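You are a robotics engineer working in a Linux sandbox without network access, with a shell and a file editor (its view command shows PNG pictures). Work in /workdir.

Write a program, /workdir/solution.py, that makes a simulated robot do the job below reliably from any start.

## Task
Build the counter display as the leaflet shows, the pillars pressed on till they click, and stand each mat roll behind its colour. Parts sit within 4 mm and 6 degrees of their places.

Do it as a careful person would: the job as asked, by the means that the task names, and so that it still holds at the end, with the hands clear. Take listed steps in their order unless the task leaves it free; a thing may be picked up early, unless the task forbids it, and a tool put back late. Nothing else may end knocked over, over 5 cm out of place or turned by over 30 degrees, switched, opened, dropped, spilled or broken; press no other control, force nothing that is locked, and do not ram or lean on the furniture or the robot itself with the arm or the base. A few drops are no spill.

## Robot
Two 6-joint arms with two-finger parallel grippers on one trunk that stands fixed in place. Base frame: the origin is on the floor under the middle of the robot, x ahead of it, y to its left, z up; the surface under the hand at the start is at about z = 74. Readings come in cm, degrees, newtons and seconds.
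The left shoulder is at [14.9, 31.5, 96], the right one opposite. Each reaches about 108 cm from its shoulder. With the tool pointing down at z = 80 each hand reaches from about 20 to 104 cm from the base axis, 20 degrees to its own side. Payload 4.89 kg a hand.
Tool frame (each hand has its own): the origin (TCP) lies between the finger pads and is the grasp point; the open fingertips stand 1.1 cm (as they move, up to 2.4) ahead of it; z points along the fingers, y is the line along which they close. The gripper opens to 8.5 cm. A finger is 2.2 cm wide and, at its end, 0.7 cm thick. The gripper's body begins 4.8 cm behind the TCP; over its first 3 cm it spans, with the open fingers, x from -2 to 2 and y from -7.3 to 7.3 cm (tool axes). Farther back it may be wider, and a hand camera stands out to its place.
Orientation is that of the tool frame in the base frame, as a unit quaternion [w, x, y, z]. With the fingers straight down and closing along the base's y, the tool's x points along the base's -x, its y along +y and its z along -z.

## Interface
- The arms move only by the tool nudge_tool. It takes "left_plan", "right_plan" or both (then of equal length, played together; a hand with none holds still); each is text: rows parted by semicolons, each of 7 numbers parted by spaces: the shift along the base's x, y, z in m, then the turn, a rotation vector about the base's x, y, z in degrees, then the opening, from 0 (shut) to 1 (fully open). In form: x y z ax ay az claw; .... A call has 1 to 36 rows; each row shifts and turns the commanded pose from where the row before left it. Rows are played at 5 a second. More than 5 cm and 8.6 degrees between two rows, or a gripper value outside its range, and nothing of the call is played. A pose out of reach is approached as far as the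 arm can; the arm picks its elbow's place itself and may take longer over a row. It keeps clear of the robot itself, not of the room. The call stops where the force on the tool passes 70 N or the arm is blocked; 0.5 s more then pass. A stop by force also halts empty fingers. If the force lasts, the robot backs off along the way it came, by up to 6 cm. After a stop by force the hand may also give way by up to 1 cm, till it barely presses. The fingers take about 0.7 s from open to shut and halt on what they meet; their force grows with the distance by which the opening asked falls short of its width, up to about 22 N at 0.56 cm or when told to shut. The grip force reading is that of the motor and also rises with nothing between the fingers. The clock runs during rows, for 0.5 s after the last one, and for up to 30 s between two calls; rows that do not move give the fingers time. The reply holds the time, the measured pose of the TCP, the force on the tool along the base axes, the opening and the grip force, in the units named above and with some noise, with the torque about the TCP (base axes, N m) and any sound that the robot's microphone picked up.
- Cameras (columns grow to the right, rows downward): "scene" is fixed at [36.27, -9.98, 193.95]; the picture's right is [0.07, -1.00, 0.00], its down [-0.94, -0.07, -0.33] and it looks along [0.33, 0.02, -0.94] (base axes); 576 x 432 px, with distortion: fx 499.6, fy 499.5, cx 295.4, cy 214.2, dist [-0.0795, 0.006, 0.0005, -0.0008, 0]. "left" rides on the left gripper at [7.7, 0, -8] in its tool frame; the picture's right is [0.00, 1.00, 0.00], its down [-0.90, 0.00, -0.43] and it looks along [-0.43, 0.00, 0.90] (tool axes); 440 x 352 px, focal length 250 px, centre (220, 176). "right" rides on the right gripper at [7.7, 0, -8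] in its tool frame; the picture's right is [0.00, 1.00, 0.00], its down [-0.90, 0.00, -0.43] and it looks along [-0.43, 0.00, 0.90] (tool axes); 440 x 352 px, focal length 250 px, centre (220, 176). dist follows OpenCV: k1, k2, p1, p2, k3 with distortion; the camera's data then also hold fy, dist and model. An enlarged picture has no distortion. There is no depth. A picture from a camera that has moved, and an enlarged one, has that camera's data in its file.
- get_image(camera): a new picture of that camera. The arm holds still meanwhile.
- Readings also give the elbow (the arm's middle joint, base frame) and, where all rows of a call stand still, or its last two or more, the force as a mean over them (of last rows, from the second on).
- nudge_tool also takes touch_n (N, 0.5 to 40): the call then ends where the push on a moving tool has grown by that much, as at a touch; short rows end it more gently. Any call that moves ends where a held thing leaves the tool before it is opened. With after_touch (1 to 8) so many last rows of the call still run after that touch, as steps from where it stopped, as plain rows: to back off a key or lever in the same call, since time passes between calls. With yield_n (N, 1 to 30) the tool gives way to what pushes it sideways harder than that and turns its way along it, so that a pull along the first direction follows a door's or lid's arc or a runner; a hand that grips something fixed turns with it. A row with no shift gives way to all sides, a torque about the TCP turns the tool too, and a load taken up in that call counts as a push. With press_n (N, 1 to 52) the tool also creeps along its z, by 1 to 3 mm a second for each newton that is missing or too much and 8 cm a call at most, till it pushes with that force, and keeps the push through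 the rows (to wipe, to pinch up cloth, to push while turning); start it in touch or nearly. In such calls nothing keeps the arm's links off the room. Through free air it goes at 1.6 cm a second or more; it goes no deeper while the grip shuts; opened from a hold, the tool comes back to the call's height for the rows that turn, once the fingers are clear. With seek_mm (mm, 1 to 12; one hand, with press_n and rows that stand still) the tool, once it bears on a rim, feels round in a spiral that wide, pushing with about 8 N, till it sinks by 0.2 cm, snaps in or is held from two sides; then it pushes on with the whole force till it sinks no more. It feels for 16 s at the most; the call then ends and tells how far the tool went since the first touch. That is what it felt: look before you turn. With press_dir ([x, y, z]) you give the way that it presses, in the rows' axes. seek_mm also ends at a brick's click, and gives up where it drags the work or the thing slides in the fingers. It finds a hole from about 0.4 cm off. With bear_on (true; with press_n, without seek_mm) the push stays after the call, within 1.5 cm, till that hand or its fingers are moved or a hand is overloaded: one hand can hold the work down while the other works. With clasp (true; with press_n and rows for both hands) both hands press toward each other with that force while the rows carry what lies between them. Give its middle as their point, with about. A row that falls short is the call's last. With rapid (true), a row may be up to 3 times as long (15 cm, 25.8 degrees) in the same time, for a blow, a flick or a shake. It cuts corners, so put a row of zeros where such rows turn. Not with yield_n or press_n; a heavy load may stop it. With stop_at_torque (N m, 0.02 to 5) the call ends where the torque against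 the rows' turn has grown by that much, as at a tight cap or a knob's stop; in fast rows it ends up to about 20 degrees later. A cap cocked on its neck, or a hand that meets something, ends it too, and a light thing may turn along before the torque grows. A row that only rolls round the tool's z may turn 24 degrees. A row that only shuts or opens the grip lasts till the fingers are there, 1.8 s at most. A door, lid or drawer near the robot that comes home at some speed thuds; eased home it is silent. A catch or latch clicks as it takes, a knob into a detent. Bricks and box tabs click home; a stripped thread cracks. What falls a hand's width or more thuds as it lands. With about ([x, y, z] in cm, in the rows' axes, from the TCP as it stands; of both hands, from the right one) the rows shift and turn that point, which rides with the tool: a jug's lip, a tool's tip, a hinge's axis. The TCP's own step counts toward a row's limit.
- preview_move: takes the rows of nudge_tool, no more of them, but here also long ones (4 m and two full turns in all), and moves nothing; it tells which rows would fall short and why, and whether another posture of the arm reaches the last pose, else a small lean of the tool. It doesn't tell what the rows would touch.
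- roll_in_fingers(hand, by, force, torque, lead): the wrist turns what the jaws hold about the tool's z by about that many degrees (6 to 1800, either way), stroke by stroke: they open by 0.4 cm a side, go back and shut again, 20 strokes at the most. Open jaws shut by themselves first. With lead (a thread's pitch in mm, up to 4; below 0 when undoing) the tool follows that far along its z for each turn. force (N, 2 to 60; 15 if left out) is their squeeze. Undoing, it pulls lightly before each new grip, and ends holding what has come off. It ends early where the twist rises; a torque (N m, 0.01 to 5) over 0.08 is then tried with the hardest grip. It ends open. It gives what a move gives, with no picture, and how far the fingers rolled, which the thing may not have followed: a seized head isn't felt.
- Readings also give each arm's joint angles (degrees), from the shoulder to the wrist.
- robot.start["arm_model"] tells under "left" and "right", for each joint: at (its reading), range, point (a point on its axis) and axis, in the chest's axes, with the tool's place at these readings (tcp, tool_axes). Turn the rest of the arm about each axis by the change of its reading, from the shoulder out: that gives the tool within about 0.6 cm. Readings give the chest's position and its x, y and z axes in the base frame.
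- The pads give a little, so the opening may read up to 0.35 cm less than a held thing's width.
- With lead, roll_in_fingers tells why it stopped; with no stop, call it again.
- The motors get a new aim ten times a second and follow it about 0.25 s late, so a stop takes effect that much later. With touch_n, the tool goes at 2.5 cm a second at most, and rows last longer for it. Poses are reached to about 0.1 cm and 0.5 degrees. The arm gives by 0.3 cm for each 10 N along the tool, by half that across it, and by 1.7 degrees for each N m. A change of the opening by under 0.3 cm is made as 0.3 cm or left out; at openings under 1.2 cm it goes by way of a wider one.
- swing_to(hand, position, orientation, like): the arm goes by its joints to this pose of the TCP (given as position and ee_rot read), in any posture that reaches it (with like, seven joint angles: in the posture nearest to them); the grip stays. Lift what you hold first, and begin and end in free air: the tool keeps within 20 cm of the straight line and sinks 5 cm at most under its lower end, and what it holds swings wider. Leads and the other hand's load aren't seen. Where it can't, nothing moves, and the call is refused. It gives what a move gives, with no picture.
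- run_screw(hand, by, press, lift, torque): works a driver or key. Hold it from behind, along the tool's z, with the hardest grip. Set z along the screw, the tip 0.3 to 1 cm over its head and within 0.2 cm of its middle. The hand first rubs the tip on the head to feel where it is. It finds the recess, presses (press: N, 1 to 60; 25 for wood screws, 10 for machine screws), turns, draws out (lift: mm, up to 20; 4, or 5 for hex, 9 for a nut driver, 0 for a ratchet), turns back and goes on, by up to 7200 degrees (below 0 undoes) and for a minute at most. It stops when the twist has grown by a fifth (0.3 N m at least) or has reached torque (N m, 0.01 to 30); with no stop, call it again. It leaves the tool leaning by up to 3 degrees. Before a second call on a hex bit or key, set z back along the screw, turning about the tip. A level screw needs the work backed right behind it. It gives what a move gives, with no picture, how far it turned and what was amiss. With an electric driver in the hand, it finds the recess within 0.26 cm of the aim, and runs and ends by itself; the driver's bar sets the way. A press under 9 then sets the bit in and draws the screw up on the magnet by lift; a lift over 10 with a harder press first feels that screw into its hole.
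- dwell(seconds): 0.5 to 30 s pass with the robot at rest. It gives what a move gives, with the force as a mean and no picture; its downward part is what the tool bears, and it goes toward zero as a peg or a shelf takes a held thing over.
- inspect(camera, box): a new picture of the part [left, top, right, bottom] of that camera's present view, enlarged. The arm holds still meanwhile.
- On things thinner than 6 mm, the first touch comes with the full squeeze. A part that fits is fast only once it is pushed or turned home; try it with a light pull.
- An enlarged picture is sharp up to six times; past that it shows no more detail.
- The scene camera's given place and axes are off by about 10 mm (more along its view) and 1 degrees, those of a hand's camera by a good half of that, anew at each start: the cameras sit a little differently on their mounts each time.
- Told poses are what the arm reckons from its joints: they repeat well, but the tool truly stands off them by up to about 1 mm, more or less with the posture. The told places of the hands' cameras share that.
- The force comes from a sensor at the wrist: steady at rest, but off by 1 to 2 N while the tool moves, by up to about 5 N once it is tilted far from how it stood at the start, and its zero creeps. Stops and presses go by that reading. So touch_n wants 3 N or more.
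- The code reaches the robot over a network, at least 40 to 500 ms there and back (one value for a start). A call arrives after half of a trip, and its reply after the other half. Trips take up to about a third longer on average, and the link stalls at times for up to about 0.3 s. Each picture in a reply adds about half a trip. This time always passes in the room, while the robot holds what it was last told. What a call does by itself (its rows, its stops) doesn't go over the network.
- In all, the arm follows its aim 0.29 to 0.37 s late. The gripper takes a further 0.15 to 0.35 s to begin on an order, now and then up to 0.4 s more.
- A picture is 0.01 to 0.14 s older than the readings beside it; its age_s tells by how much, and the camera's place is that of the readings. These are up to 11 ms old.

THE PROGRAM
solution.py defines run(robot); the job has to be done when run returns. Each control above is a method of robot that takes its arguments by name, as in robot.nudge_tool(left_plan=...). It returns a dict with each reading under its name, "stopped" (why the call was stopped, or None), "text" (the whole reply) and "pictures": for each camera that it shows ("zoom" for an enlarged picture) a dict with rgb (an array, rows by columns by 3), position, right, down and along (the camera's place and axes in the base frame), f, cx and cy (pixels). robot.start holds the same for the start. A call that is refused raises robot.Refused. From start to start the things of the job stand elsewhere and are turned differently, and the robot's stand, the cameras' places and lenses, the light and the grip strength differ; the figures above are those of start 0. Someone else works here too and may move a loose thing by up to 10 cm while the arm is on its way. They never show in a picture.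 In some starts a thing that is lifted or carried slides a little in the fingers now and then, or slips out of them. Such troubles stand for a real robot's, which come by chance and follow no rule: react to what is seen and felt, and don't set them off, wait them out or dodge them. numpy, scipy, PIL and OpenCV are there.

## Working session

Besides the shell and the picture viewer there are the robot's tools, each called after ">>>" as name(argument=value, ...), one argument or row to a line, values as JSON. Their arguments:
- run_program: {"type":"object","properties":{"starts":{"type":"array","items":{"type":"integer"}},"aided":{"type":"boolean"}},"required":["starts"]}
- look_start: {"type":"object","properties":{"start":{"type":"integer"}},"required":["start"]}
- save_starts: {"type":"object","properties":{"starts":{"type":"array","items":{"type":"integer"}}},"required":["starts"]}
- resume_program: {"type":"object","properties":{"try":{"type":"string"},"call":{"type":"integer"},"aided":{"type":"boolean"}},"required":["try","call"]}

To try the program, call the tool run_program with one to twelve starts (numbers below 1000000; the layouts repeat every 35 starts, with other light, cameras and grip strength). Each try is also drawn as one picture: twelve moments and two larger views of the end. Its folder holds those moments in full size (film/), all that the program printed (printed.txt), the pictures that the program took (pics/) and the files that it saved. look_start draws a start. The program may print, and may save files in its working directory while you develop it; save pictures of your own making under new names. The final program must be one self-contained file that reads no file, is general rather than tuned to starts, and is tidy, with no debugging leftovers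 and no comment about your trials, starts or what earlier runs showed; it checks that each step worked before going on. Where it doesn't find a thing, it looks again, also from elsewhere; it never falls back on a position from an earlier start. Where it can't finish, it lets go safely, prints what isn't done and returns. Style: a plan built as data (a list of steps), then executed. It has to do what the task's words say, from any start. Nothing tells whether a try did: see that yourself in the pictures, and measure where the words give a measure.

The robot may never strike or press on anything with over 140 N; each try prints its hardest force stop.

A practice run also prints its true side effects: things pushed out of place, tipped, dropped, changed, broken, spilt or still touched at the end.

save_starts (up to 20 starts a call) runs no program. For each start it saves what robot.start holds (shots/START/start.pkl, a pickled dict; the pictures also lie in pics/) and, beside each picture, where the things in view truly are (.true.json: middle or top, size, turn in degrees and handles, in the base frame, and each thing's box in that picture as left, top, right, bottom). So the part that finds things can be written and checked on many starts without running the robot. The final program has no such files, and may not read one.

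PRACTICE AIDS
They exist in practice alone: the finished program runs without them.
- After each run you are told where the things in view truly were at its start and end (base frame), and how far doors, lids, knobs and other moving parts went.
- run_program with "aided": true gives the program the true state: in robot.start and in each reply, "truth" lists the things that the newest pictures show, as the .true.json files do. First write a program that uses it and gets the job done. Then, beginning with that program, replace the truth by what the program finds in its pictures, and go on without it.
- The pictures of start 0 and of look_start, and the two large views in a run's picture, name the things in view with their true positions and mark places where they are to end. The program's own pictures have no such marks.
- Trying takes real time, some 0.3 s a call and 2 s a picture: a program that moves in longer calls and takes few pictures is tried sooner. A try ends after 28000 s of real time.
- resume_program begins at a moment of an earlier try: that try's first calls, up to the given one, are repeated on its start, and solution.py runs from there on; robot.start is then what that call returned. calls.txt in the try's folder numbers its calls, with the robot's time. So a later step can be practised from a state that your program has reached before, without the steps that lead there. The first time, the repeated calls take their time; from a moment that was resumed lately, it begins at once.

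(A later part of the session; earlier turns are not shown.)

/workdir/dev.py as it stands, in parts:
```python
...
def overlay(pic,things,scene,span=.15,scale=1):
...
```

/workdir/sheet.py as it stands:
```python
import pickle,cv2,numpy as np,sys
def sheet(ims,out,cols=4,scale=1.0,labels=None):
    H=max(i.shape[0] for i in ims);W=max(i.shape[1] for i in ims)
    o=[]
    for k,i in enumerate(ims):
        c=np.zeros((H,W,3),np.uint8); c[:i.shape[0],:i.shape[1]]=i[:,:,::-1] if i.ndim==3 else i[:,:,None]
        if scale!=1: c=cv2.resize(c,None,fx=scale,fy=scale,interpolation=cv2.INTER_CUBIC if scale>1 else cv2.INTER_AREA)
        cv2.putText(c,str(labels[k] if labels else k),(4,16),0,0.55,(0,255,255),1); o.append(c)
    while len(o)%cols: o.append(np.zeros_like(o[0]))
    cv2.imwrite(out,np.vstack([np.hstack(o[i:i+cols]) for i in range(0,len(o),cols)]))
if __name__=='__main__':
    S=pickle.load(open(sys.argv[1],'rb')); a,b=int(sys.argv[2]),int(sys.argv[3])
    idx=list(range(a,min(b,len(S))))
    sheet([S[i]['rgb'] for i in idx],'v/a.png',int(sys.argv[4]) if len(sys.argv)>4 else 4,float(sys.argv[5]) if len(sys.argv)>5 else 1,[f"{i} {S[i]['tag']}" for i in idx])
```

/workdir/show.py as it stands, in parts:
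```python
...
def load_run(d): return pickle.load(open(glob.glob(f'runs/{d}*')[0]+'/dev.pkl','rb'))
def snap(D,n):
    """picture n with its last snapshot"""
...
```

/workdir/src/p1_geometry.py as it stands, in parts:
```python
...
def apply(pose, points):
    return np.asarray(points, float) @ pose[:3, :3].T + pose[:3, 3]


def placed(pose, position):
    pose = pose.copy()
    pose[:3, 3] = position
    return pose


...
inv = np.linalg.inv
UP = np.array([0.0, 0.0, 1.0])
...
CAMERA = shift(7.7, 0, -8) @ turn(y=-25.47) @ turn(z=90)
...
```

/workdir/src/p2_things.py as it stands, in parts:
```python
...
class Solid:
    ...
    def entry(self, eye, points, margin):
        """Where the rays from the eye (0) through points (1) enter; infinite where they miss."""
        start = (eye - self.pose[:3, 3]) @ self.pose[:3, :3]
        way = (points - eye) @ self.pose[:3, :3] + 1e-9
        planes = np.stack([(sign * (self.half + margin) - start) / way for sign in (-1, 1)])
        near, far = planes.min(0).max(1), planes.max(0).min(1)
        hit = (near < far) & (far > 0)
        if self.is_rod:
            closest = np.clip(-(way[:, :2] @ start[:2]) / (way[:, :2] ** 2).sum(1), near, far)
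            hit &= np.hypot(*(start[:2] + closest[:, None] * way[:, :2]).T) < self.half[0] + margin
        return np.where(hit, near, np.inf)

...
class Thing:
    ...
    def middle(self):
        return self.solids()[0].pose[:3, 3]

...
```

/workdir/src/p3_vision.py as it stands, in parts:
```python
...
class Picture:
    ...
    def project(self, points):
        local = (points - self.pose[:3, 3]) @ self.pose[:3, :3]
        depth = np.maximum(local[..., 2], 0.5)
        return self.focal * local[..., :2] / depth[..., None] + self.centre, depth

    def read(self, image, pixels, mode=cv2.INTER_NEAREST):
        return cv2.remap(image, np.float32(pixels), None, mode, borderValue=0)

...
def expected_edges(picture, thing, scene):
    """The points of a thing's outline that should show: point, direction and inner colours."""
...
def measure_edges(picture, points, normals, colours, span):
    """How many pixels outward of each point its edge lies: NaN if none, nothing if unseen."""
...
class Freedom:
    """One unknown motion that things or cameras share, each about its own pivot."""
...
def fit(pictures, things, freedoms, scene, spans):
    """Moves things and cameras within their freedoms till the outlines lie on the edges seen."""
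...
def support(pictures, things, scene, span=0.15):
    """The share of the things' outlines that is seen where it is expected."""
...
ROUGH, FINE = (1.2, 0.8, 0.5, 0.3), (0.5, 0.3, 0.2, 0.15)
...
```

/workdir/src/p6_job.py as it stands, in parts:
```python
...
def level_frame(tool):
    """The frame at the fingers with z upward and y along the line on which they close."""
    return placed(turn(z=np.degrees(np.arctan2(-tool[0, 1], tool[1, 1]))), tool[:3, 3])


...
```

```bash
cd /workdir && cat src/p5_cell.py; cat wrap.py; cat mkdev.sh; cat show.py
```

```text
# ---------------------------------------------------------------- the workplace

# Poses of the right hand; the left one's are their mirror images.
PARKED = shift(45, -55, 110) @ DOWN
OVERVIEWS = [shift(60, -25, 113) @ pointing(0, 5), shift(77, -38, 111) @ pointing(90, 0),
             shift(75, -8, 110) @ pointing(-90, 0)]
OTHER_VIEWS = [shift(62, -46, 112) @ pointing(0, 5), shift(86, -24, 112) @ pointing(0, 10, 140),
               shift(66, -4, 112) @ pointing(10, 5)]
LOOSE = ["deck", *COLUMNS, *COLUMNS, "roll holder", "card", "leaflet"] + ["pillar"] * 4


def mirrored(side, pose):
    return MIRROR[side] @ pose @ MIRROR[side]


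class Workplace:
    """The two arms and what is known of the things on the table."""

    def __init__(self, robot):
        self.arms = {side: Arm(robot, side) for side in MIRROR}
        self.things = [UNSEEN]
        self.display = []  # the base and the parts that sit on it
        self.table = None  # the outline of the table top, as far as it was seen

    def other(self, arm):
        return next(other for other in self.arms.values() if other is not arm)

    def all_but(self, *excepted):
        return [thing for thing in self.things if thing not in excepted]

    def loose(self, kind):
        return [thing for thing in self.all_but(*self.display) if thing.kind == kind]

    def carrier(self):
        """The part of the display that the next parts go into."""
        return next((part for part in self.display if part.kind == "deck"), self.display[0])

    def marks(self):
        """The parts that show best where the display stands."""
        return self.display if self.carrier().kind == "base" else [self.carrier()]

    # ---- moving

    def gaps(self, arm):
        carried, things = arm.carried(), self.all_but(arm.load) + [THE_TABLE]
        other = self.other(arm).balls()
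        if self.other(arm).load:
            other = np.vstack([other, other - (0, 0, 6, 0)])
        return lambda tools: clearance(arm.side, tools, carried, things, other)

    def travel(self, arm, goal, opening=None):
        if arm.play(route(arm.side, arm.tool, goal, self.gaps(arm)) + [goal], opening):
            raise Trouble("the arm was stopped on its way")

    def park(self, arm):
        goal = mirrored(arm.side, PARKED)
        if distance(arm.tool, goal) > 2:
            self.travel(arm, goal)

    def rise(self, arm, height):
        """Goes straight up by so much, or as far as that is free."""
        way = straight(arm.tool, shift(z=height) @ arm.tool)
        gaps = self.gaps(arm)([arm.tool] + way)
        free = np.logical_and.accumulate(gaps[1:] > min(gaps[0] - 0.1, 1.0))
        if free.any():
            arm.go(way[free.sum() - 1])

    def take_turn(self, side):
        self.park(self.other(self.arms[side]))
        return self.arms[side]

    # ---- looking

    def view(self, arm, subjects, distances, dislike):
        """Brings the camera to a free viewpoint on these things, the one disliked least."""
        spots = np.array([subject.middle() for subject in subjects])
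        tools = np.concatenate([viewpoints(arm.side, spots.mean(0), away) for away in distances])
        tools = tools[reachable(arm.side, tools)]
        joints, eyes = solve_arm(arm.side, tools)[0], (tools @ CAMERA)[:, :3, 3]
        sights = spots.mean(0) - eyes
        sights /= np.linalg.norm(sights, axis=1, keepdims=True)
        solids = [solid for thing in self.all_but(UNSEEN, *subjects) + [THE_TABLE] for solid in thing.solids()]
        hidden = np.mean([np.min([s.entry(spot, eyes, 0.7) for s in solids], 0) < 1 for spot in spots], 0)
        effort = np.abs(joints - solve_arm(arm.side, arm.tool)[0]).max(1) / 150
        costs = dislike(sights, joints) + 8 * hidden + np.nan_to_num(effort) + 3 * strain(arm.side, tools)
        free = self.gaps(arm)(tools) > 3.5
        if not free.any():
            raise Trouble("no place to look from")
        self.travel(arm, tools[free][costs[free].argmin()])

    def look_along(self, arm, subjects, distances, direction):
        direction = direction / np.linalg.norm(direction)
        self.view(arm, subjects, distances, lambda sights, _: 5 * np.linalg.norm(sights - direction, axis=1))

    def overview(self, views):
        pictures = {}
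        for side in MIRROR:
            arm, pictures[side] = self.take_turn(side), []
            for view in views:
                self.travel(arm, mirrored(side, view), FULL_GAP)
                pictures[side].append(arm.picture())
        return pictures

    def calibrate(self):
        """Finds the base and, from pictures of it all round, how the cameras sit on the hands."""
        pictures = {side: [] for side in MIRROR}
        for views in (OVERVIEWS, OTHER_VIEWS):
            for side, more in self.overview(views).items():
                pictures[side] += more
            score, base = find("base", sum(pictures.values(), []), [])
            if score > 0.1:
                break
        else:
            raise Trouble("the base is not to be seen")
        for side in ("left", "right"):
            arm = self.take_turn(side)
            for roll in (85, 0, -85, -150):
                self.view(arm, [base], (36, 42),
                          lambda sights, joints: np.abs(joints[:, 5] - roll) / 20 + 4 * sights[:, 2])
                pictures[side].append(arm.picture())
        every = sum(pictures.values(), [])
        told = {side: pictures[side][0].pose for side in MIRROR}
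        mounts = [Freedom(pictures[side], [0.6] * 6) for side in MIRROR]
        fit(every, [base], mounts + [sliding([base])], [base], (2, 1.5, 1, 1, 0.7, 0.5, 0.3))
        face_front(base, every)
        score, deck = find("deck", every, [base])
        marks = [base, deck] if score > 0.3 else [base]
        fit(every, marks, mounts + [sliding([mark]) for mark in marks], marks, FINE)
        if min(support(pictures[side], [base], marks) for side in MIRROR) < 0.65:
            raise Trouble("the pictures of the base do not agree")
        for side, arm in self.arms.items():
            arm.mount = arm.mount @ inv(told[side]) @ pictures[side][0].pose
            arm.hand_margin = 0.35
        self.display, self.things = [base], [UNSEEN] + marks
        self.table = cv2.convexHull(np.float32(GRID[table_share(every, [], 6) > 0.75]))
        return every

    def survey(self, pictures=None):
        """Brings what is known up to date; looks from elsewhere too if anything is missing."""
        pictures = pictures or sum(self.overview(OVERVIEWS).values(), [])
        if not self.locate(pictures):
            self.things.append(UNSEEN)
            self.locate(pictures + sum(self.overview(OTHER_VIEWS).values(), []))

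    def locate(self, pictures):
        """Keeps the things that are where they were and searches for the rest; True if none lack."""
        scene = self.all_but(UNSEEN)
        complete = self.locate_display(pictures, scene)
        known = self.display + [thing for thing in self.all_but(UNSEEN, *self.display)
                                if thing.kind == "card holder" or self.settle(pictures, [thing], scene)]
        for number, kind in enumerate(LOOSE):
            if sum(thing.kind == kind for thing in known) <= LOOSE[:number].count(kind):
                score, thing = find(kind, pictures, known)
                if score < (0.3 if kind == "pillar" else 0.08):
                    complete = False
                    known += self.loose(kind) if kind == "leaflet" else []
                    continue
                known.append(thing)
                if kind == "card":
                    known = [other for other in known if other.kind != "card holder"]
                    known.append(Thing("card holder", thing.pose @ shift(z=-1.6)))
        self.things = known
        for thing in self.all_but(*self.display):
            if thing.kind in COLUMNS:
                self.settle(pictures, [thing], known)
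        return complete

    def locate_display(self, pictures, scene):
        carrier = self.carrier()
        if self.settle(pictures, self.marks(), scene, self.display):
            return True
        height = carrier.pose[2, 3] - TABLE_TOP
        _, layers, yaws = RESTS[carrier.kind][0]
        rest = shift(z=height), [(level + height, colours) for level, colours in layers], yaws
        held = [arm.load for arm in self.arms.values() if arm.load]
        score, found = find(carrier.kind, pictures, held, [rest])
        if score < 0.1:
            return False
        if carrier.kind == "base":
            face_front(found, pictures)
        motion = found.pose @ inv(carrier.pose)
        for part in self.display:
            part.pose = motion @ part.pose
        return self.settle(pictures, self.marks(), self.display + held, self.display)

    def settle(self, pictures, things, scene, group=None):
        """Fits things, with the group that moves along, near their place; tells if they are there."""
        group = group or things
        before = [member.pose for member in group]
        fit(pictures, things, [sliding(group)], scene, (1.0, 0.7) + FINE)
        if support(pictures, things, scene) > 0.45:
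            return True
        for member, pose in zip(group, before):
            member.pose = pose
        return False


# ================================================================ development wrapper
import pickle, time, traceback
_LOG = open('log.txt', 'w'); _PICS = []; _STATE = {'clock': 0, 'truth': {}, 'depth': 0, 'calls': 0}
np.set_printoptions(formatter={'float_kind': lambda v: f'{v:.2f}'.replace('0.', '.', int(abs(v) < .995)).replace('-.00', '0').replace('.00', '0' if abs(v) < .5 else '')}, linewidth=200)
def log(*a):
    print(f"{_STATE['clock']:6.1f} #{_STATE['calls']:<3}" + ' ' * _STATE['depth'], *a, file=_LOG, flush=True)
class _Spy:
    def __init__(s, r): s.r = r; s.start = r.start; s.Refused = r.Refused
    def __getattr__(s, n):
        def call(**k):
            r = getattr(s.r, n)(**k); _STATE['calls'] += 1
            _STATE['clock'] = r.get('clock', _STATE['clock'])
            if r.get('truth') is not None and r.get('pictures'): _STATE['truth'] = r['truth']
            if n == 'nudge_tool':
                side = 'left' if 'left_plan' in k else 'right'
                if r['stopped'] or r.get('heard') or 'touch_n' in k:
                    log('.', side[0], k.get('touch_n'), str(r['stopped'])[:0 if 'as was asked' in str(r['stopped']) else 200], 'heard' if r.get('heard') else '', r.get('heard') or '', 'p', r[side + '_position'], 'F', r[side + '_wrist_force'], 'gap', r[side + '_finger_gap'])
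            return r
        return call
_pinit = Picture.__init__
def _pi(s, shot, pose, gains):
    _pinit(s, shot, pose, gains); s.shot = shot; s.number = len(_PICS); s.truth = _STATE['truth']; _PICS.append(s)
Picture.__init__ = _pi
_NAMES = {'base': 'display base', 'deck': 'hole deck', 'card': 'header card', 'pillar': 'pillar', 'roll holder': 'roll holder', 'leaflet': 'leaflet'}
def _terr(t, pics):
    c = apply(t.pose, [0, 0, {'pillar': 3.55, 'leaflet': 13.25, 'base': 1.5, 'deck': 1.3, 'roll holder': 1.6}.get(t.kind, 7.5)])
    q = min((x for p in pics for x in (p.truth or []) if x['name'] == _NAMES.get(t.kind, 'mat roll')), key=lambda x: np.linalg.norm(c - x['centre']), default=None)
    return '' if q is None else f"err {c - q['centre']}" + (f" yaw {(yaw_of(t.pose) - q['yaw'] + 90) % 180 - 90:.1f}" if t.kind in ('base', 'deck', 'card') else '') + f" tilt {np.degrees(np.arccos(min(1, abs(t.pose[2, 2])))):.1f}/{q['tilt']}"
_SNAPS = []
def _snap(tag, pics, things, scene):
    _SNAPS.append((tag, [(p.number, p.pose.copy(), p.labels == 0) for p in pics[:6]], [scene.index(t) if t in scene else None for t in things], [(t.kind, t.pose.copy()) for t in scene]))
def _wrap(owner, name, after=None):
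    f = getattr(owner, name) if isinstance(owner, type) else owner[name]
    def g(*a, **k):
        pre = after(a, None, None) if after else None
        _STATE['depth'] += 1
        try: r = f(*a, **k)
        except Trouble as e:
            if not getattr(e, 'told', 0): log('!!', name, type(e).__name__, e); e.told = 1
            raise
        finally: _STATE['depth'] -= 1
        if after: after(a, r, pre or True)
        return r
    setattr(owner, name, g) if isinstance(owner, type) else owner.__setitem__(name, g)
def _a_settle(a, r, pre):
    t = a[2][0]
    if pre is None: return [t.pose]
    if len(a[1]) <= 4 or not r:
        log('settle', t.kind, r, 'pic', a[1][0].number, 'moved', (t.pose - pre[0])[:3, 3], f'sup {support(a[1], a[2], a[3]):.2f}', _terr(t, a[1]))
        _snap('settle', a[1], a[2], list(a[3]))
def _a_sight(a, r, pre):
    w, arm = a[0], a[1]
    if pre is None: return [arm.in_hand, w.carrier().pose, len(_PICS)]
    P = _PICS[pre[2]:]; d = arm.in_hand @ inv(pre[0])
    log('sight', r, 'pic', pre[2], 'inhand', d[:3, 3], turn_between(np.eye(4), d), f'sup {support(P, [arm.load], w.things):.2f}', 'carrier', (w.carrier().pose - pre[1])[:2, 3], f'{yaw_of(w.carrier().pose @ inv(pre[1])):.2f} sup {support(P, w.marks(), w.things):.2f}', _terr(arm.load, P), '|', _terr(w.carrier(), P).split(' tilt')[0])
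    _snap('sight', P, [arm.load] + w.marks(), list(w.things))
def _a_check(a, r, pre):
    pass
_cs = check_seat
def check_seat(work, arm, part, seat):
    n = len(_PICS)
    try: _cs(work, arm, part, seat)
    finally:
        P = _PICS[n:]; d = inv(work.carrier().pose @ seat) @ part.pose
        log('CHECK pic', n, 'off', d[:3, 3], turn_between(np.eye(4), d), f'sup {support(P, [part], work.things):.2f} carrier {support(P, work.marks(), work.things):.2f}', _terr(part, P))
        _snap('check', P, [part] + work.marks(), list(work.things))
def _a_pick(a, r, pre):
    if pre is not None and a[2].part.kind == 'card': _snap('pick', _PICS[-1:], [], [])
    if pre is None:
        G = a[2].handling.grips[a[3]][1]
        log('PICK', a[2].part.kind, a[1].side, 'grip', a[3], f'tilt {np.degrees(np.arctan2(G[0, 2], -G[2, 2])):.0f}', 'at', a[2].part.pose[:3, 3], f'cost {a[2].best(a[1].side, a[3])[0]:.1f}')
def _a_locate(a, r, pre):
    if pre is not None:
        log('LOCATE', r, ' | '.join(f'{t.kind[:4]} {t.pose[:2, 3]} {support(a[1], [t], a[0].things):.2f} {_terr(t, a[1])[4:23]}' for t in a[0].things if t.kind not in ('card holder', 'unseen')))
        _snap('locate', a[1], [t for t in a[0].things if t.kind not in ('card holder', 'unseen')], list(a[0].things))
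def _a_step(a, r, pre):
    if pre is None: log('STEP', a[1].name)
_wrap(Workplace, 'settle', _a_settle); _wrap(Workplace, 'locate', _a_locate)
_wrap(globals(), 'sight_in', _a_sight); _wrap(globals(), 'pick_up', _a_pick); _wrap(globals(), 'fit_part', _a_step)
for _n in ('travel', 'calibrate', 'survey', 'view'): _wrap(Workplace, _n)
for _n in _EXTRA: _wrap(globals(), _n, lambda a, r, pre, _n=_n: log(_n, '->', r if isinstance(r, bool) else '') if pre and _n not in ('hover', 'put_in', 'check_seat', 'fetch') else None)
_run = run
def run(robot):
    t0 = time.time()
    try: _run(_Spy(robot))
    except Exception: log(traceback.format_exc()); print(traceback.format_exc()[-400:])
    log('END', f'real {time.time() - t0:.0f}s cpu {time.process_time():.0f}s pics {len(_PICS)}')
    pickle.dump(([dict(p.shot, pose=p.pose, gains=p.gains, truth=p.truth) for p in _PICS], _SNAPS), open('dev.pkl', 'wb'))
#!/bin/bash
cd /workdir; (cat src/p*.py; echo; echo "_EXTRA=[n for n in ('press_home','examine','press_with_fingertips','stopover','set_down','final_check','free_hands','hover','put_in','check_seat','fetch') if n in globals()]"; cat wrap.py) > solution.py; python3 -m py_compile solution.py
from dev import *
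import sys
def load_run(d): return pickle.load(open(glob.glob(f'runs/{d}*')[0]+'/dev.pkl','rb'))
def snap(D,n):
    """picture n with its last snapshot"""
    shots,snaps=D; sh=shots[n]; pic=Picture(sh,sh['pose'],sh['gains']); pic.rgb=sh['rgb']
    for tag,pics,idx,scene in reversed(snaps):
        for k,pose,mask in pics:
            if k==n:
                pic.pose=pose; pic.labels[mask]=0; S=[Thing(*t) for t in scene]
                return pic,[S[i] for i in idx if i is not None],S
    return pic,[],[]
if __name__=='__main__':
    ims=[];lab=[]
    for a in sys.argv[1:]:
        if '_' in a: D=load_run(a); continue
        pic,T,S=snap(D,int(a)); im=overlay(pic,T,S); m=pic.labels==0; im[m]=im[m]*.6+np.array([40,0,40]); ims.append(im); lab.append(a)
    sheet(ims,'v/a.png',3 if len(ims)!=4 else 2,1 if len(ims)>4 else 1.3,lab)
```

```bash
cd /workdir && cat src/p6_job.py
```

```text
# ---------------------------------------------------------------- picking up and setting down

HEADROOM = 2.5


def is_lying(part):
    return abs(part.pose[2, 2]) < 0.5


def with_holder(work, part):
    return [part] + (work.loose("card holder") if part.kind == "card" else [])


def examine(work, part):
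    """A closer look at what the overview leaves unsure: a pillar's ends, the card's place."""
    arm = work.take_turn("left" if part.middle()[1] > 0 else "right")
    front = part.pose[:3, 1] * np.sign(part.pose[0, 1])
    directions = ([front - 0.9 * UP + aside * part.pose[:3, 0] for aside in (-0.7, 0.7)]
                  if part.kind == "card" else [-UP])
    pictures = []
    for direction in directions:
        work.look_along(arm, [part], (26, 32, 40), direction)
        pictures.append(arm.picture(np.vstack([part.corners() - 2, part.corners() + 2])))
    if part.kind == "pillar":
        guesses = [part, reversed_rod(part)]
        for guess in guesses:
            fit(pictures, [guess], [sliding([guess])], work.all_but(part), ROUGH + FINE)
        part.pose = max(guesses, key=lambda g: support(pictures, [g], work.all_but(part), 0.12)).pose
    if not work.settle(pictures, [part], work.things, with_holder(work, part)):
        raise Trouble(f"the {part.kind} is not where it was")


def pick_up(work, arm, source, number):
    part, handling = source.part, source.handling
    hold = handling.grips[number][1]
    on_part = inv(part.pose) @ source.best(arm.side, number)[1]
    work.travel(arm, part.pose @ on_part @ shift(z=-APPROACH), handling.opening)
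    planned = part.pose
    picture = arm.picture(np.vstack([part.corners() - 1, part.corners() + 1]))
    if part.kind != "card" and not work.settle([picture], [part], work.things):
        raise Trouble(f"the {part.kind} is not where it was")
    if distance(planned, part.pose) > 0.8:
        raise Trouble(f"the {part.kind} has moved")
    goal = part.pose @ on_part
    arm.go(goal @ shift(z=-APPROACH + 1))
    if arm.feel(goal, 5) and distance(arm.tool, goal) > 0.3:
        arm.go(arm.tool @ shift(z=-APPROACH))
        raise Trouble(f"something is in the way to the {part.kind}")
    arm.go(goal)
    arm.set_opening(0)
    if not arm.holds(part):
        let_go(arm, part)
        raise Trouble(f"the fingers missed the {part.kind}")
    # The jaws centre the part and turn it to lie flat between them.
    twin = min(handling.twins, key=lambda t: np.abs(inv(t @ hold) @ on_part - np.eye(4)).sum())
    slack = inv(arm.tool) @ part.pose @ twin @ hold
    pitch = turn_between(np.eye(4), slack)[1]
    gripped = arm.tool @ offset([slack[0, 3], 0, slack[2, 3], 0, pitch, 0]) @ inv(hold)
    motion = gripped @ inv(part.pose @ twin)
    for thing in with_holder(work, part):
        thing.pose = motion @ thing.pose
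    part.pose = gripped
    arm.hold(part)
    arm.grip, arm.origin = number, gripped
    arm.go(shift(z=source.rise + 0.5) @ arm.tool, 1.2)


def let_go(arm, part):
    arm.hold(None)
    arm.set_opening(HANDLING[part.kind].opening)
    arm.go(arm.tool @ shift(z=-APPROACH), 1.5)


def set_down(work, arm, pose):
    """Lowers the load at a free place till it bears on something, and lets go of it."""
    part = arm.load
    rise = rise_to_free(Thing(part.kind, pose), work.all_but(part))
    work.travel(arm, shift(z=rise + HEADROOM) @ pose @ inv(arm.in_hand))
    find_in_hand(work, arm, [arm.picture(part.corners())])
    arm.go(shift(z=rise) @ pose @ inv(arm.in_hand), 1.0)
    arm.feel(shift(z=-1.5) @ pose @ inv(arm.in_hand), 4)
    let_go(arm, part)


def stopover(work, source, target):
    """A free place on the table to which one grip brings a part and from which another goes on."""
    kind = source.part.kind
    others, way = work.all_but(source.part), target.part.middle()[:2] + (-12, 0)
    for x, y in sorted(GRID[::8, ::8].reshape(-1, 2), key=lambda place: np.linalg.norm(place - way)):
        for yaw in range(0, 360, 30) if kind == "deck" else [0]:
            part = Thing(kind, shift(x, y, TABLE_TOP) @ turn(z=yaw))
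            if min(cv2.pointPolygonTest(work.table, corner[:2].tolist(), True)
                   for corner in part.solids()[0].corners()) < 0:
                continue
            balls = part.solids()[0].balls()
            if min((other.gap(balls[:, :3]) - balls[:, 3]).min() for other in others) < 2.5:
                continue
            stop = Stance(part, others, HEADROOM)
            if choose_grip(stop, target)[0] < 8 and choose_grip(source, stop)[0] < 12:
                return stop
    raise Trouble(f"no grip serves for the {kind}")


# ---------------------------------------------------------------- putting in

# How far a part may be off in the fingers: as it was gripped, slid down, or anyhow.
HELD = [0.15, 0.08, 0.03, 0.4, 2.0, 0.4]
SLID = [0.06, 0.08, 0.6, 0.4, 3.0, 0.4]
ASKEW = [1.0, 0.1, 1.0, 1.0, 10.0, 1.0]
WATCHED = ("deck", "card")  # the hand that holds these cannot see where they go
AIMS = [np.zeros(3)] * 2 + list(0.19 * circle(6)[[0, 3, 1, 4, 2, 5]]) + list(0.38 * circle(2))


def level_frame(tool):
    """The frame at the fingers with z upward and y along the line on which they close."""
    return placed(turn(z=np.degrees(np.arctan2(-tool[0, 1], tool[1, 1]))), tool[:3, 3])


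def find_in_hand(work, arm, pictures):
    """Measures how the load sits in the fingers, in which it may have slid or turned."""
    part, others = arm.load, work.all_but(arm.load)

    def fitted(slide, spread, doubt):
        guess = Thing(part.kind, shift(z=-slide) @ part.pose)
        fit(pictures, [guess], [Freedom([guess], spread, [level_frame(arm.tool)])], others, ROUGH + FINE)
        return support(pictures, [guess], others, 0.12) - doubt, guess

    score, guess = fitted(0, SLID, 0)
    if abs(guess.middle()[2] - part.middle()[2]) < 0.35:
        score, guess = fitted(0, HELD, 0)
    if score < 0.7:
        score, guess = max((score, guess), fitted(1, SLID, 0.04), fitted(2, SLID, 0.08),
                           fitted(0.5, ASKEW, 0.15), key=lambda pair: pair[0])
    if score > 0.3:
        part.pose = guess.pose
        arm.hold(part)


def pictures_of(work, arm, part, seat, enlarged=True):
    """Pictures of a part and its seat: that of the working hand, then that of the watching one."""
    carrier = work.carrier()
    around = (carrier.pose @ seat)[:3, 3] + (4 if part.kind == "pillar" else 7) * circle(8)
    pictures = [arm.picture(np.vstack([part.corners(), around]) if enlarged else None)]
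    if part.kind in WATCHED:
        pictures.append(work.other(arm).picture(
            np.vstack([part.corners(), carrier.corners()]) if enlarged else None))
        pictures[1].blot(arm.balls()[:len(hand_balls(0))], 0.6)
    return pictures


def relate(work, pictures, part, freedom):
    """Fits a part and the display in the same pictures; tells whether the display is there."""
    marks, before = work.marks(), [member.pose for member in work.display]
    cameras = [Freedom([picture], [0.15] * 3 + [0.25] * 3) for picture in pictures[1:]]
    fit(pictures, marks, [sliding(work.display, 0.7)], work.things, ROUGH)
    fit(pictures, marks + [part], [sliding(work.display, 0.3), freedom] + cameras, work.things, FINE)
    if support(pictures, marks, work.things) > 0.45:
        return True
    for member, pose in zip(work.display, before):
        member.pose = pose
    return False


def sight_in(work, arm, seat):
    """Measures how the load sits in the hand and where the display stands; False if it is gone."""
    part = arm.load
    pictures = pictures_of(work, arm, part, seat)
    find_in_hand(work, arm, pictures)
    steady = Freedom([part], [0.04] * 3 + [0.2] * 3, [level_frame(arm.tool)])
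    if not relate(work, pictures, part, steady):
        part.pose = arm.tool @ arm.in_hand
        return False
    arm.hold(part)
    return True


def hover(work, arm, place):
    """Carries the load to above its place on the base; returns the seat on the carrier."""
    part = arm.load
    target = Stance(Thing(part.kind, work.display[0].pose @ place), work.all_but(part), HEADROOM)
    cost, tool = target.best(arm.side, arm.grip)
    if cost == np.inf:
        raise Trouble(f"this grip does not serve for the {part.kind}")
    seated = tool @ inv(target.handling.grips[arm.grip][1])
    work.park(work.other(arm))
    work.travel(arm, shift(z=target.lift) @ seated @ inv(arm.in_hand))
    if part.kind in WATCHED:
        frontal = 6 if part.kind == "card" else 1
        work.view(work.other(arm), [part] + work.marks(), (34, 44, 56),
                  lambda sights, _: 6 * np.abs(sights[:, 2] + 0.5) - frontal * np.abs(sights @ seated[:3, 1]))
    return inv(work.carrier().pose) @ seated, target.rise


def line_up(work, arm, seat, rise):
    """Brings the load straight over its seat, so high above it; False if the display is gone."""
    for _ in range(4):
        if not sight_in(work, arm, seat):
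            return False
        wanted = shift(z=rise) @ work.carrier().pose @ seat
        error = Thing(arm.load.kind, wanted).corners() - arm.load.corners()
        if np.abs(error[:, :2]).max() > 1.0:
            arm.go(shift(z=HEADROOM) @ wanted @ inv(arm.in_hand), 1.0)
            continue
        arm.go(wanted @ inv(arm.in_hand), 1.0)
        if np.abs(error[:, :2]).max() < 0.15 and np.abs(error[:, 2]).max() < HEADROOM + 0.5:
            break
    return True


def put_in(work, arm, place):
    """Carries the load to its place and lowers it in; returns its seat on the carrier."""
    part = arm.load
    seat, rise = hover(work, arm, place)
    for aim in AIMS:
        if not line_up(work, arm, seat, rise):
            pictures = pictures_of(work, arm, part, seat, False)
            work.rise(arm, 12)
            if not work.locate_display(pictures + pictures_of(work, arm, part, seat, False), work.things):
                raise Trouble("the display is not where it was")
            seat, rise = hover(work, arm, place)
            continue
        aside = shift(*level_frame(arm.tool)[:3, :3] @ aim)
        goal = aside @ work.carrier().pose @ seat @ inv(arm.in_hand)
        if any(aim):
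            arm.go(shift(z=rise) @ goal)
        arm.feel(shift(z=-0.6) @ goal, 9 if part.kind == "pillar" else 6)
        short = arm.tool[2, 3] - goal[2, 3]
        if short < 0.45:
            return seat
        arm.go(shift(z=max(rise, short + 1.2)) @ goal, 1.0)
    raise Trouble(f"the {part.kind} does not go in")


def press_home(arm, force):
    """Pushes straight down; tells whether the catch has clicked."""
    if "snap" not in arm.heard:
        arm.feel(shift(z=-2.0) @ arm.tool, force, 0.25)
    return "snap" in arm.heard


def press_with_fingertips(arm, pillar):
    """Pushes on a pillar's peg with the shut fingers; tells whether it has clicked."""
    corner = np.sign(arm.tool[2, 0]) * -1.0 * min(abs(arm.tool[2, 0]) * 8, 1)
    on_peg = placed(arm.tool, apply(pillar.pose, 7.1 * UP)) @ shift(-corner, 0, -fingertip(0))
    arm.go(shift(z=2) @ arm.tool)
    arm.set_opening(0)
    arm.go(shift(z=1.5) @ on_peg)
    arm.feel(shift(z=-0.5) @ on_peg, 4)
    clicked = press_home(arm, 28)
    arm.go(shift(z=APPROACH) @ on_peg)
    return clicked


def check_seat(work, arm, part, seat):
    """Looks at the part just let go of; it has to sit in its seat."""
    pictures = pictures_of(work, arm, part, seat)
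    relate(work, pictures, part, Freedom([part], [0.3, 0.3, 0.5, 2, 2, 2 * (part.kind in WATCHED)]))
    seated = Thing(part.kind, work.carrier().pose @ seat)
    if support(pictures, [part], work.things) < 0.35:
        raise Trouble(f"the {part.kind} is not in its seat")
    if np.linalg.norm(part.middle() - seated.middle()) > 0.55:
        raise Trouble(f"the {part.kind} does not sit right")


# ---------------------------------------------------------------- the job

ATTEMPTS = 5


@dataclass
class Step:
    """One part to be fitted, its place on the base and, once done, the part that sits there."""
    kind: str
    place: np.ndarray
    name: str
    part: Thing = None


def make_plan(base):
    """The leaflet's steps. Of like parts the farthest go first, so the hand need not pass them."""
    def farthest_first(places, side):
        shoulder = apply(inv(base.pose) @ MIRROR[side], SHOULDER)[:2]
        return sorted(places, key=lambda place: -np.linalg.norm(place - shoulder))

    colour_at = {x: kind for kind, x in COLUMNS.items()}
    plan = [Step("pillar", shift(x, y, 2.0), f"pillar {number + 1} on its stud")
            for number, (x, y) in enumerate(farthest_first(STUDS, "right"))]
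    plan += [Step("deck", shift(z=8.0), "the deck on the pillars")]
    plan += [Step(colour_at[x], shift(x, y, 1.2), f"the {'front' if y < 0 else 'back'} {colour_at[x]}")
             for x, y in farthest_first(RECESSES, "left")]
    return plan + [Step("card", shift(0, SLOT, 8.6), "the header card in its slot")]


def choose_part(work, step):
    """The loose part that suits a step best, as it stands and as it is to stand."""
    seated = Thing(step.kind, work.display[0].pose @ step.place)
    parts = work.loose(step.kind)
    in_the_way = [part for part in parts if seated.gap(part.middle()) < 2]
    if not parts:
        raise Trouble(f"no {step.kind} is to be seen")
    return min(((Stance(part, work.all_but(part), skews=SKEWS if step.kind == "card" else (0,)),
                 Stance(seated, work.all_but(part), HEADROOM)) for part in in_the_way or parts),
               key=lambda stances: choose_grip(*stances)[0])


def fetch(work, step):
    """Takes a part for this step with a grip that serves at its place; returns the arm."""
    source, target = choose_part(work, step)
    if is_lying(source.part) or step.kind == "card":
        examine(work, source.part)
        source, target = choose_part(work, step)
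    if choose_grip(source, target)[0] == np.inf and step.kind != "card":
        stop = stopover(work, source, target)
        _, side, number = choose_grip(source, stop)
        arm = work.take_turn(side)
        pick_up(work, arm, source, number)
        set_down(work, arm, stop.best(side, number)[1] @ inv(stop.handling.grips[number][1]))
        source, target = choose_part(work, step)
    cost, side, number = choose_grip(source, target)
    if cost == np.inf:
        raise Trouble(f"no grip serves for the {step.kind}")
    arm = work.take_turn(side)
    pick_up(work, arm, source, number)
    return arm


def fit_part(work, step):
    arm = fetch(work, step)
    part, arm.heard = arm.load, ""
    seat = put_in(work, arm, step.place)
    fast = step.kind != "pillar" or press_home(arm, 20)
    part.pose = work.carrier().pose @ seat
    let_go(arm, part)
    check_seat(work, arm, part, seat)
    part.pose = work.carrier().pose @ seat
    if not fast and not press_with_fingertips(arm, part):
        raise Trouble("the pillar has not clicked")
    work.display.append(part)
    step.part = part


def free_hands(work):
    """Forgets a load that is gone and takes one that is still held back to where it was."""
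    for arm in work.arms.values():
        if arm.load and arm.holds(arm.load):
            work.park(work.other(arm))
            set_down(work, arm, arm.origin)
        elif arm.load:
            work.things.remove(arm.load)
            arm.hold(None)


def carry_out(work, step):
    """Does a step; after a trouble it surveys the table and tries anew."""
    for attempt in range(ATTEMPTS):
        try:
            if attempt:
                free_hands(work)
                work.survey()
            fit_part(work, step)
            return
        except Trouble as trouble:
            print(f"{step.name}: {trouble}")
    raise Trouble(f"gave up on {step.name}")


def run(robot):
    work, plan = Workplace(robot), []
    try:
        work.survey(work.calibrate())
        plan = make_plan(work.display[0])
        for step in plan:
            carry_out(work, step)
    except Trouble as trouble:
        print(trouble)
    try:
        free_hands(work)
        for arm in work.arms.values():
            work.park(arm)
    except Trouble as trouble:
        print(f"clearing the hands: {trouble}")
    undone = [step.name for step in plan if not step.part] if plan else ["everything"]
    print("Not done: " + ", ".join(undone) if undone else "The display is built.")
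```

```bash
cd /workdir && cat dev.py && cat t13.py && cat runs/015_start0/log.txt | cut -c1-260 | tail -60
```

```text
import glob,pickle,time,numpy as np,cv2
from sheet import sheet
np.set_printoptions(precision=2,suppress=True,linewidth=170)
exec(''.join(open(f).read() for f in sorted(glob.glob('/workdir/src/p*.py'))))
STARTS=(1,2,3,5,6,9,10,11,14,17,18,22)
def told(shot):
    T=np.eye(4); u,_,v=np.linalg.svd(np.column_stack([shot['right'],shot['down'],shot['along']])); T[:3,:3]=u@v; T[:3,3]=shot['position']; return T
def dataset(s):
    S=pickle.load(open(f'/workdir/runs/008_start{s}/shots.pkl','rb')); P=[]
    for side in('right','left'):
        q=[p for p in S if p['side']==side]
        off=np.mean([(told(p)@inv(CAMERA))[:3,3]-p['p'] for p in q],0)
        for p in q:
            cam=shift(*-off)@told(p); pic=Picture(p,cam,np.ones(3,np.float32)); pic.side=side; pic.tag=p['tag']; pic.rgb=p['rgb']; pic.told=cam.copy()
            b=hand_balls(p['gap']); b[:,:3]=apply(cam@inv(CAMERA),b[:,:3]); pic.blot(b,0.5); P.append(pic)
    T={(t['name'],tuple(t['centre'])):t for p in S for t in p['truth']}
    return P,list(T.values())
PAL=np.zeros((256,3),np.uint8)
for k,c in zip((TABLE,FLOOR,WHITE,DARK,WOOD,RED,PINK,PURPLE),((90,130,220),(0,120,0),(255,255,255),(60,60,60),(220,160,60),(255,0,0),(255,150,200),(130,0,200))): PAL[k]=c
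def overlay(pic,things,scene,span=.15,scale=1):
    im=cv2.resize(pic.rgb,None,fx=scale,fy=scale,interpolation=cv2.INTER_CUBIC)
    for t in things:
        if t.kind=='card holder': continue
        P,N,C=expected_edges(pic,t,scene)
        if not len(P): continue
        o,seen=measure_edges(pic,P,N,C,span)
        for u,a,b in zip(pic.project(P)[0],o,seen):
            cv2.circle(im,tuple(np.int32((u+.5)*scale).tolist()),1,(0,255,0) if np.isfinite(a) else (255,0,255) if b else (255,255,0),-1)
    return im
from show import *
def tr(sh,name,near): return min((t for t in sh['truth'] if t['name']==name),key=lambda t:np.linalg.norm(np.array(t['centre'])-near))
for run,ns in (('015_start6',(15,17,18,21,22,30)),('015_start0',(15,18,19,25,29)),('013_start6',(15,26,29,36))):
    D=load_run(run); o=[]
    for n in ns:
        pic,T,S=snap(D,n)
        if len(T)<2: continue
        b=T[1]; q=tr(D[0][n],'display base',b.middle()); 
        fit([pic],[b],[sliding([b],.7)],S,ROUGH); fit([pic],[b],[sliding([b],.3)],S,FINE)
        o.append(f"{n} {b.pose[:2,3]-q['centre'][:2]} {support([pic],[b],S):.2f}")
    print(run,*o)
D=load_run('015_start0')
for ch,lo,hi in ((0,3.75,11.25),(.1,3.75,11.25),(.2,3.75,11.25),(.15,3.4,11.25),(.15,3.0,11.25),(.15,3.4,11.5)):
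    SHAPES['red roll']=[rod(1.6,0,15),rod(1.6,ch,1.2,RED),rod(1.6,lo,hi,RED),rod(1.6,13.8,15-ch,RED)]
    o=[]
    for n in (40,41):
        pic,T,S=snap(D,n); p=T[0]; q=tr(D[0][n],'mat roll',p.middle())
        tool=pic.pose@inv(CAMERA); p.pose=placed(level_frame(tool),np.array(q['centre'])-7.5*UP); p.squeeze=1 if n==40 else 2.77/3.2
        for k,sd in enumerate(p.solids()[1:]):
            pts,nr,co=expected_edges(pic,p,S); z=apply(inv(p.pose),pts); off=measure_edges(pic,pts,nr,co,.3)[0]*pic.project(pts)[1]/pic.focal
        for zz in (ch,1.2,lo,hi,13.8,15-ch):
            m=(abs(z[:,2]-zz)<.01)&(abs(z[:,1])<1)
            o.append(f'{zz}:{np.nanmedian(off[m]):.2f}' if np.isfinite(off[m]).any() else '')
        m=abs(z[:,1])>1.3; o.append(f'side {np.nanmedian(off[m&(z[:,1]>0)]):.2f} {np.nanmedian(off[m&(z[:,1]<0)]):.2f} sup {support([pic],[p],S):.2f} |')
    print(*o)
 393.7 #179   . r 6    p [87.31, -7.31, 96.52] F [0.4, -0.1, 2.7] gap 2.77
 395.4 #181   sight True pic 53 inhand [-.01 -.03 -.01] [-.18 .23 .11] sup 0.65 carrier [.01 .01] -0.02 sup 0.96 err [1.90 .19 -1.73] tilt 0.3/7 | err [.02 0 0] yaw 0.3
 397.8 #183   sight True pic 54 inhand [0 .03 0] [.17 .05 -.13] sup 0.66 carrier [-.02 0] -0.04 sup 0.97 err [1.95 .26 -1.74] tilt 0.2/7 | err [0 0 0] yaw 0.2
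 404.0 #186   . r 6    p [87.23, -7.01, 96.52] F [0.4, 0.0, 2.6] gap 2.77
 405.7 #188   sight True pic 55 inhand [-.02 .01 -.01] [0 .25 -.03] sup 0.65 carrier [0 -.01] 0.02 sup 0.96 err [1.89 .21 -1.74] tilt 0.3/7 | err [0 -.02 0] yaw 0.3
 408.1 #190   sight True pic 56 inhand [.01 .01 -.01] [.07 -.13 -.06] sup 0.71 carrier [-.02 .01] 0.04 sup 0.96 err [1.90 .22 -1.77] tilt 0.1/7 | err [-.02 -.01 0] yaw 0.3
 414.3 #193   . r 6    p [87.48, -7.31, 96.52] F [0.2, -0.3, 2.1] gap 2.77
 416.0 #195   sight True pic 57 inhand [-.01 0 -.02] [.01 .19 -.03] sup 0.67 carrier [.02 0] -0.06 sup 0.96 err [1.90 .23 -1.69] tilt 0.4/7 | err [-.01 -.01 0] yaw 0.2
 418.3 #197   sight True pic 58 inhand [.01 0 -.01] [-.01 -.05 -.01] sup 0.66 carrier [0 .01] 0.02 sup 0.96 err [1.94 .24 -1.68] tilt 0.2/7 | err [-.01 0 0] yaw 0.3
 424.4 #200   . r 6    p [87.8, -6.99, 96.52] F [0.5, -0.1, 1.8] gap 2.74
 426.1 #202   sight True pic 59 inhand [-.04 -.02 0] [-.11 .35 .07] sup 0.69 carrier [0 0] -0.01 sup 0.97 err [1.92 .23 -1.65] tilt 0.7/7 | err [-.01 0 0] yaw 0.3
 428.4 #204   sight True pic 60 inhand [.01 -.02 -.01] [-.10 0 .08] sup 0.67 carrier [.04 .01] -0.01 sup 0.96 err [1.93 .18 -1.66] tilt 0.5/8 | err [.02 .01 0] yaw 0.3
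 434.4 #207   . r 6    p [87.07, -7.09, 96.5] F [0.2, -0.4, 1.6] gap 2.74
 436.1 #208   !! put_in Trouble the red roll does not go in
 446.4 #212   . r 4    p [62.85, 16.27, 91.09] F [0.6, -0.3, 1.9] gap 2.74
 449.8 #214  set_down -> 
 449.8 #214 free_hands -> 
 486.9 #227   settle red roll False pic 62 moved [0 0 0] sup 0.03 err [-2.78 -.54 -.43] tilt 0.3/27
 486.9 #227  LOCATE True base [82.97 -6.84] 0.74 [-.03 .06 0] yaw 0. | pill [94.74 -8.28] 0.35 [-.06 .02 -.05] til | pill [88.09 -17.54] 0.58 [-.01 .06 -.05] til | pill [77.85 3.86] 0.50 [-.05 .06 -.05] til | pill [71.20 -5.40] 0.68 [-.10 0 -.05] tilt  | deck 
 486.9 #227 STEP the front red roll
 500.1 #228   PICK red roll right grip 8 tilt 15 at [74.50 18.31 74.60] cost 1.9
 507.3 #230    settle red roll True pic 68 moved [-.14 -.04 0] sup 0.73 err [.26 .07 -.10] tilt 0.0/5
 512.0 #232    . r 5 None   p [74.14, 18.22, 88.33] F [-0.2, -0.4, 0.3] gap 4.71
 523.0 #237   sight True pic 69 inhand [.23 -.15 .85] [.15 -6.98 -.01] sup 0.59 carrier [.04 .02] -0.07 sup 0.90 err [1.07 -.01 -.93] tilt 7.2/5 | err [.02 -.02 0] yaw 0.2
 525.4 #239   sight True pic 70 inhand [-.02 -.03 .01] [-.25 .13 .04] sup 0.59 carrier [-.01 0] 0.01 sup 0.91 err [.91 .01 -.97] tilt 0.1/12 | err [0 -.02 0] yaw 0.2
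 530.2 #241   . r 6    p [90.02, -6.67, 96.26] F [0.4, -0.2, 1.4] gap 2.74
 531.9 #243   sight True pic 71 inhand [.10 -.05 .65] [-.63 -.96 .09] sup 0.54 carrier [.01 .01] -0.00 sup 0.91 err [1.09 .05 -1.66] tilt 1.1/12 | err [.01 -.01 0] yaw 0.2
 534.2 #245   sight True pic 72 inhand [-.02 -.02 0] [-.14 -.04 .03] sup 0.53 carrier [-.01 -.01] 0.05 sup 0.90 err [1.05 -.02 -1.72] tilt 0.1/13 | err [0 -.02 0] yaw 0.3
 538.9 #247   . r 6    p [90.05, -6.59, 96.28] F [0.2, 0.0, 0.5] gap 2.74
 540.6 #249   sight True pic 73 inhand [0 -.01 0] [-.08 -.07 .01] sup 0.54 carrier [.01 .01] 0.00 sup 0.92 err [1.06 0 -1.65] tilt 0.1/13 | err [.01 -.02 0] yaw 0.3
 546.8 #252   . r 6    p [90.14, -6.57, 96.27] F [1.5, -0.1, 0.7] gap 2.74
 548.6 #254   sight True pic 74 inhand [-.06 0 .03] [-.04 .32 .03] sup 0.52 carrier [-.01 -.01] -0.03 sup 0.92 err [1.13 .07 -1.69] tilt 0.2/13 | err [0 -.03 0] yaw 0.3
 551.0 #256   sight True pic 75 inhand [.01 -.01 .01] [-.10 -.22 .04] sup 0.56 carrier [-.03 .03] 0.04 sup 0.92 err [1.12 .09 -1.72] tilt 0.2/13 | err [-.03 0 0] yaw 0.3
 557.4 #259   . r 6    p [89.67, -6.53, 96.34] F [0.4, -0.3, 0.2] gap 2.74
 559.1 #261   sight True pic 76 inhand [-.03 .01 -.01] [.14 .64 -.06] sup 0.56 carrier [.01 .01] -0.00 sup 0.95 err [1.04 .02 -1.76] tilt 0.7/13 | err [-.02 .01 0] yaw 0.3
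 561.5 #263   sight True pic 77 inhand [-.04 0 .02] [-.07 -.08 .04] sup 0.58 carrier [.07 -.02] -0.14 sup 0.92 err [1.21 .10 -1.68] tilt 0.5/12 | err [.05 -.01 0] yaw 0.2
 563.8 #265   sight True pic 78 inhand [-.01 0 .01] [0 -.02 .04] sup 0.53 carrier [-.04 0] 0.09 sup 0.91 err [1.20 .02 -1.69] tilt 0.1/13 | err [0 -.01 0] yaw 0.2
 570.0 #268   . r 6    p [89.84, -6.42, 96.29] F [0.4, 0.1, 0.1] gap 2.74
 571.7 #270   sight True pic 79 inhand [-.02 0 .02] [-.03 .24 .01] sup 0.53 carrier [.03 -.01] 0.04 sup 0.93 err [1.15 .06 -1.72] tilt 0.7/13 | err [.04 -.01 0] yaw 0.3
 574.1 #272   sight True pic 80 inhand [-.02 0 0] [-.03 -.02 .01] sup 0.59 carrier [-.04 -.02] -0.06 sup 0.92 err [1.18 .04 -1.68] tilt 0.4/12 | err [0 -.03 0] yaw 0.2
 580.1 #275   . r 6    p [89.72, -6.78, 96.31] F [-0.1, 0.0, 1.1] gap 2.74
 581.8 #277   sight True pic 81 inhand [-.05 .01 .01] [.06 .28 .01] sup 0.57 carrier [.02 .01] 0.05 sup 0.94 err [1.23 0 -1.75] tilt 0.6/13 | err [.02 -.02 0] yaw 0.3
 584.2 #279   sight True pic 82 inhand [0 0 -.01] [.03 .22 -.01] sup 0.61 carrier [-.04 0] -0.02 sup 0.91 err [1.21 .06 -1.72] tilt 0.2/12 | err [-.02 -.01 0] yaw 0.3
 590.2 #282   . r 6    p [89.67, -6.52, 96.34] F [-0.1, 0.0, 1.0] gap 2.74
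 591.9 #284   sight True pic 83 inhand [.01 -.01 0] [-.08 -.13 .03] sup 0.57 carrier [.03 0] -0.00 sup 0.93 err [1.17 .03 -1.78] tilt 0.3/13 | err [.01 -.01 0] yaw 0.3
 594.3 #286   sight True pic 84 inhand [-.89 .08 .69] [.15 3.47 -.22] sup 0.68 carrier [0 .01] -0.04 sup 0.92 err [1.71 .24 -2.30] tilt 3.4/13 | err [.01 0 0] yaw 0.2
 596.9 #288   sight True pic 85 inhand [.03 .03 -.01] [.16 -.26 -.05] sup 0.70 carrier [.02 -.02] -0.01 sup 0.92 err [1.84 .14 -2.22] tilt 0.5/9 | err [.03 -.03 0] yaw 0.2
 603.2 #291   . r 6    p [88.97, -7.01, 96.34] F [0.2, 0.2, 1.2] gap 2.74
 605.1 #293   sight True pic 86 inhand [-.09 -.01 0] [-.07 .70 .01] sup 0.63 carrier [-.03 .02] 0.04 sup 0.93 err [1.79 .20 -2.17] tilt 0.8/10 | err [0 0 0] yaw 0.2
 607.4 #295   sight True pic 87 inhand [.05 0 -.01] [0 -.44 .01] sup 0.66 carrier [.01 -.01] 0.04 sup 0.91 err [1.88 .25 -2.17] tilt 0.3/9 | err [0 -.02 0] yaw 0.3
 613.7 #298   . r 6    p [89.14, -6.74, 96.35] F [0.0, 0.0, 1.6] gap 2.74
 615.6 #300   sight True pic 88 inhand [0 -.02 -.03] [-.08 .32 .03] sup 0.71 carrier [-.02 .01] -0.06 sup 0.91 err [1.81 .17 -2.18] tilt 0.3/9 | err [-.01 -.01 0] yaw 0.2
 617.9 #302   sight True pic 89 inhand [.02 .03 -.01] [.14 -.23 -.04] sup 0.67 carrier [.02 0] -0.01 sup 0.93 err [1.87 .18 -2.09] tilt 0.4/9 | err [0 -.01 0] yaw 0.2
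 624.2 #305   . r 6    p [88.45, -6.91, 96.41] F [0.4, 0.1, 1.2] gap 2.74
 626.1 #306   !! put_in Trouble the red roll does not go in
 626.1 #306    !! travel Trouble the pose is out of reach
 626.1 #306    !! travel Trouble the pose is out of reach
 626.1 #306    !! travel Trouble the pose is out of reach
 626.1 #306    !! travel Trouble the pose is out of reach
 626.1 #306 END real 440s cpu 105s pics 90
```

```bash
cd /workdir && python3 - <<'E'
import re
p='src/p2_things.py'; s=open(p).read()
old=s[s.index("        start = (eye - self.pose[:3, 3])"):s.index("        return np.where(hit, near, np.inf)")]
new='''        size = self.half + margin
        start = (eye - self.pose[:3, 3]) @ self.pose[:3, :3] / size
        way = (points - eye) @ self.pose[:3, :3] / size + 1e-9
        planes = np.stack([(sign - start) / way for sign in (-1, 1)])
        near, far = planes.min(0).max(1), planes.max(0).min(1)
        hit = (near < far) & (far > 0) & (size > 0).all()
        if self.is_rod:
            closest = np.clip(-(way[:, :2] @ start[:2]) / (way[:, :2] ** 2).sum(1), near, far)
            hit &= np.hypot(*(start[:2] + closest[:, None] * way[:, :2]).T) < 1
'''
s=s.replace(old,new); open(p,'w').write(s)
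E
cat > t14.py <<'E'
from show import *
def tr(sh,name,near): return min((t for t in sh['truth'] if t['name']==name),key=lambda t:np.linalg.norm(np.array(t['centre'])-near))
D=load_run('015_start0'); ims=[]
for n in (41,69):
  for sq in (0.8,0.865):
    pic,T,S=snap(D,n); p=T[0]; q=tr(D[0][n],'mat roll',p.middle())
    tool=pic.pose@inv(CAMERA); p.pose=placed(level_frame(tool),np.array(q['centre'])-7.5*UP); p.squeeze=sq
    fit([pic],[p],[Freedom([p],[.15,.15,.03,.4,2,.4],[level_frame(tool)])],S,ROUGH+FINE)
    pts,nr,co=expected_edges(pic,p,S); z=apply(inv(p.pose),pts); off=measure_edges(pic,pts,nr,co,.3)[0]*pic.project(pts)[1]/pic.focal
    m=abs(z[:,1])>1.15
    print(n,sq,q['tilt'],q.get('size'),p.middle()-q['centre'],f'side {np.nanmedian(off[m&(z[:,1]>0)]):.2f} {np.nanmedian(off[m&(z[:,1]<0)]):.2f} sup {support([pic],[p],S):.2f}')
    ims.append(overlay(pic,[p],S))
sheet(ims,'v/a.png',2,1.4,['']*4)
E
python3 t14.py
```

```text
41 0.8 0 [3.2, 3.2, 15.0] [-0.03  0.03  0.01] side 0.01 0.12 sup 0.69
41 0.865 0 [3.2, 3.2, 15.0] [ 0.04 -0.02 -0.03] side -0.02 -0.02 sup 0.69
69 0.8 5 [3.2, 3.2, 15.0] [-0.06  0.02  0.07] side -0.00 -0.03 sup 0.65
69 0.865 5 [3.2, 3.2, 15.0] [-0.01 -0.07  0.05] side -0.01 -0.06 sup 0.60
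```

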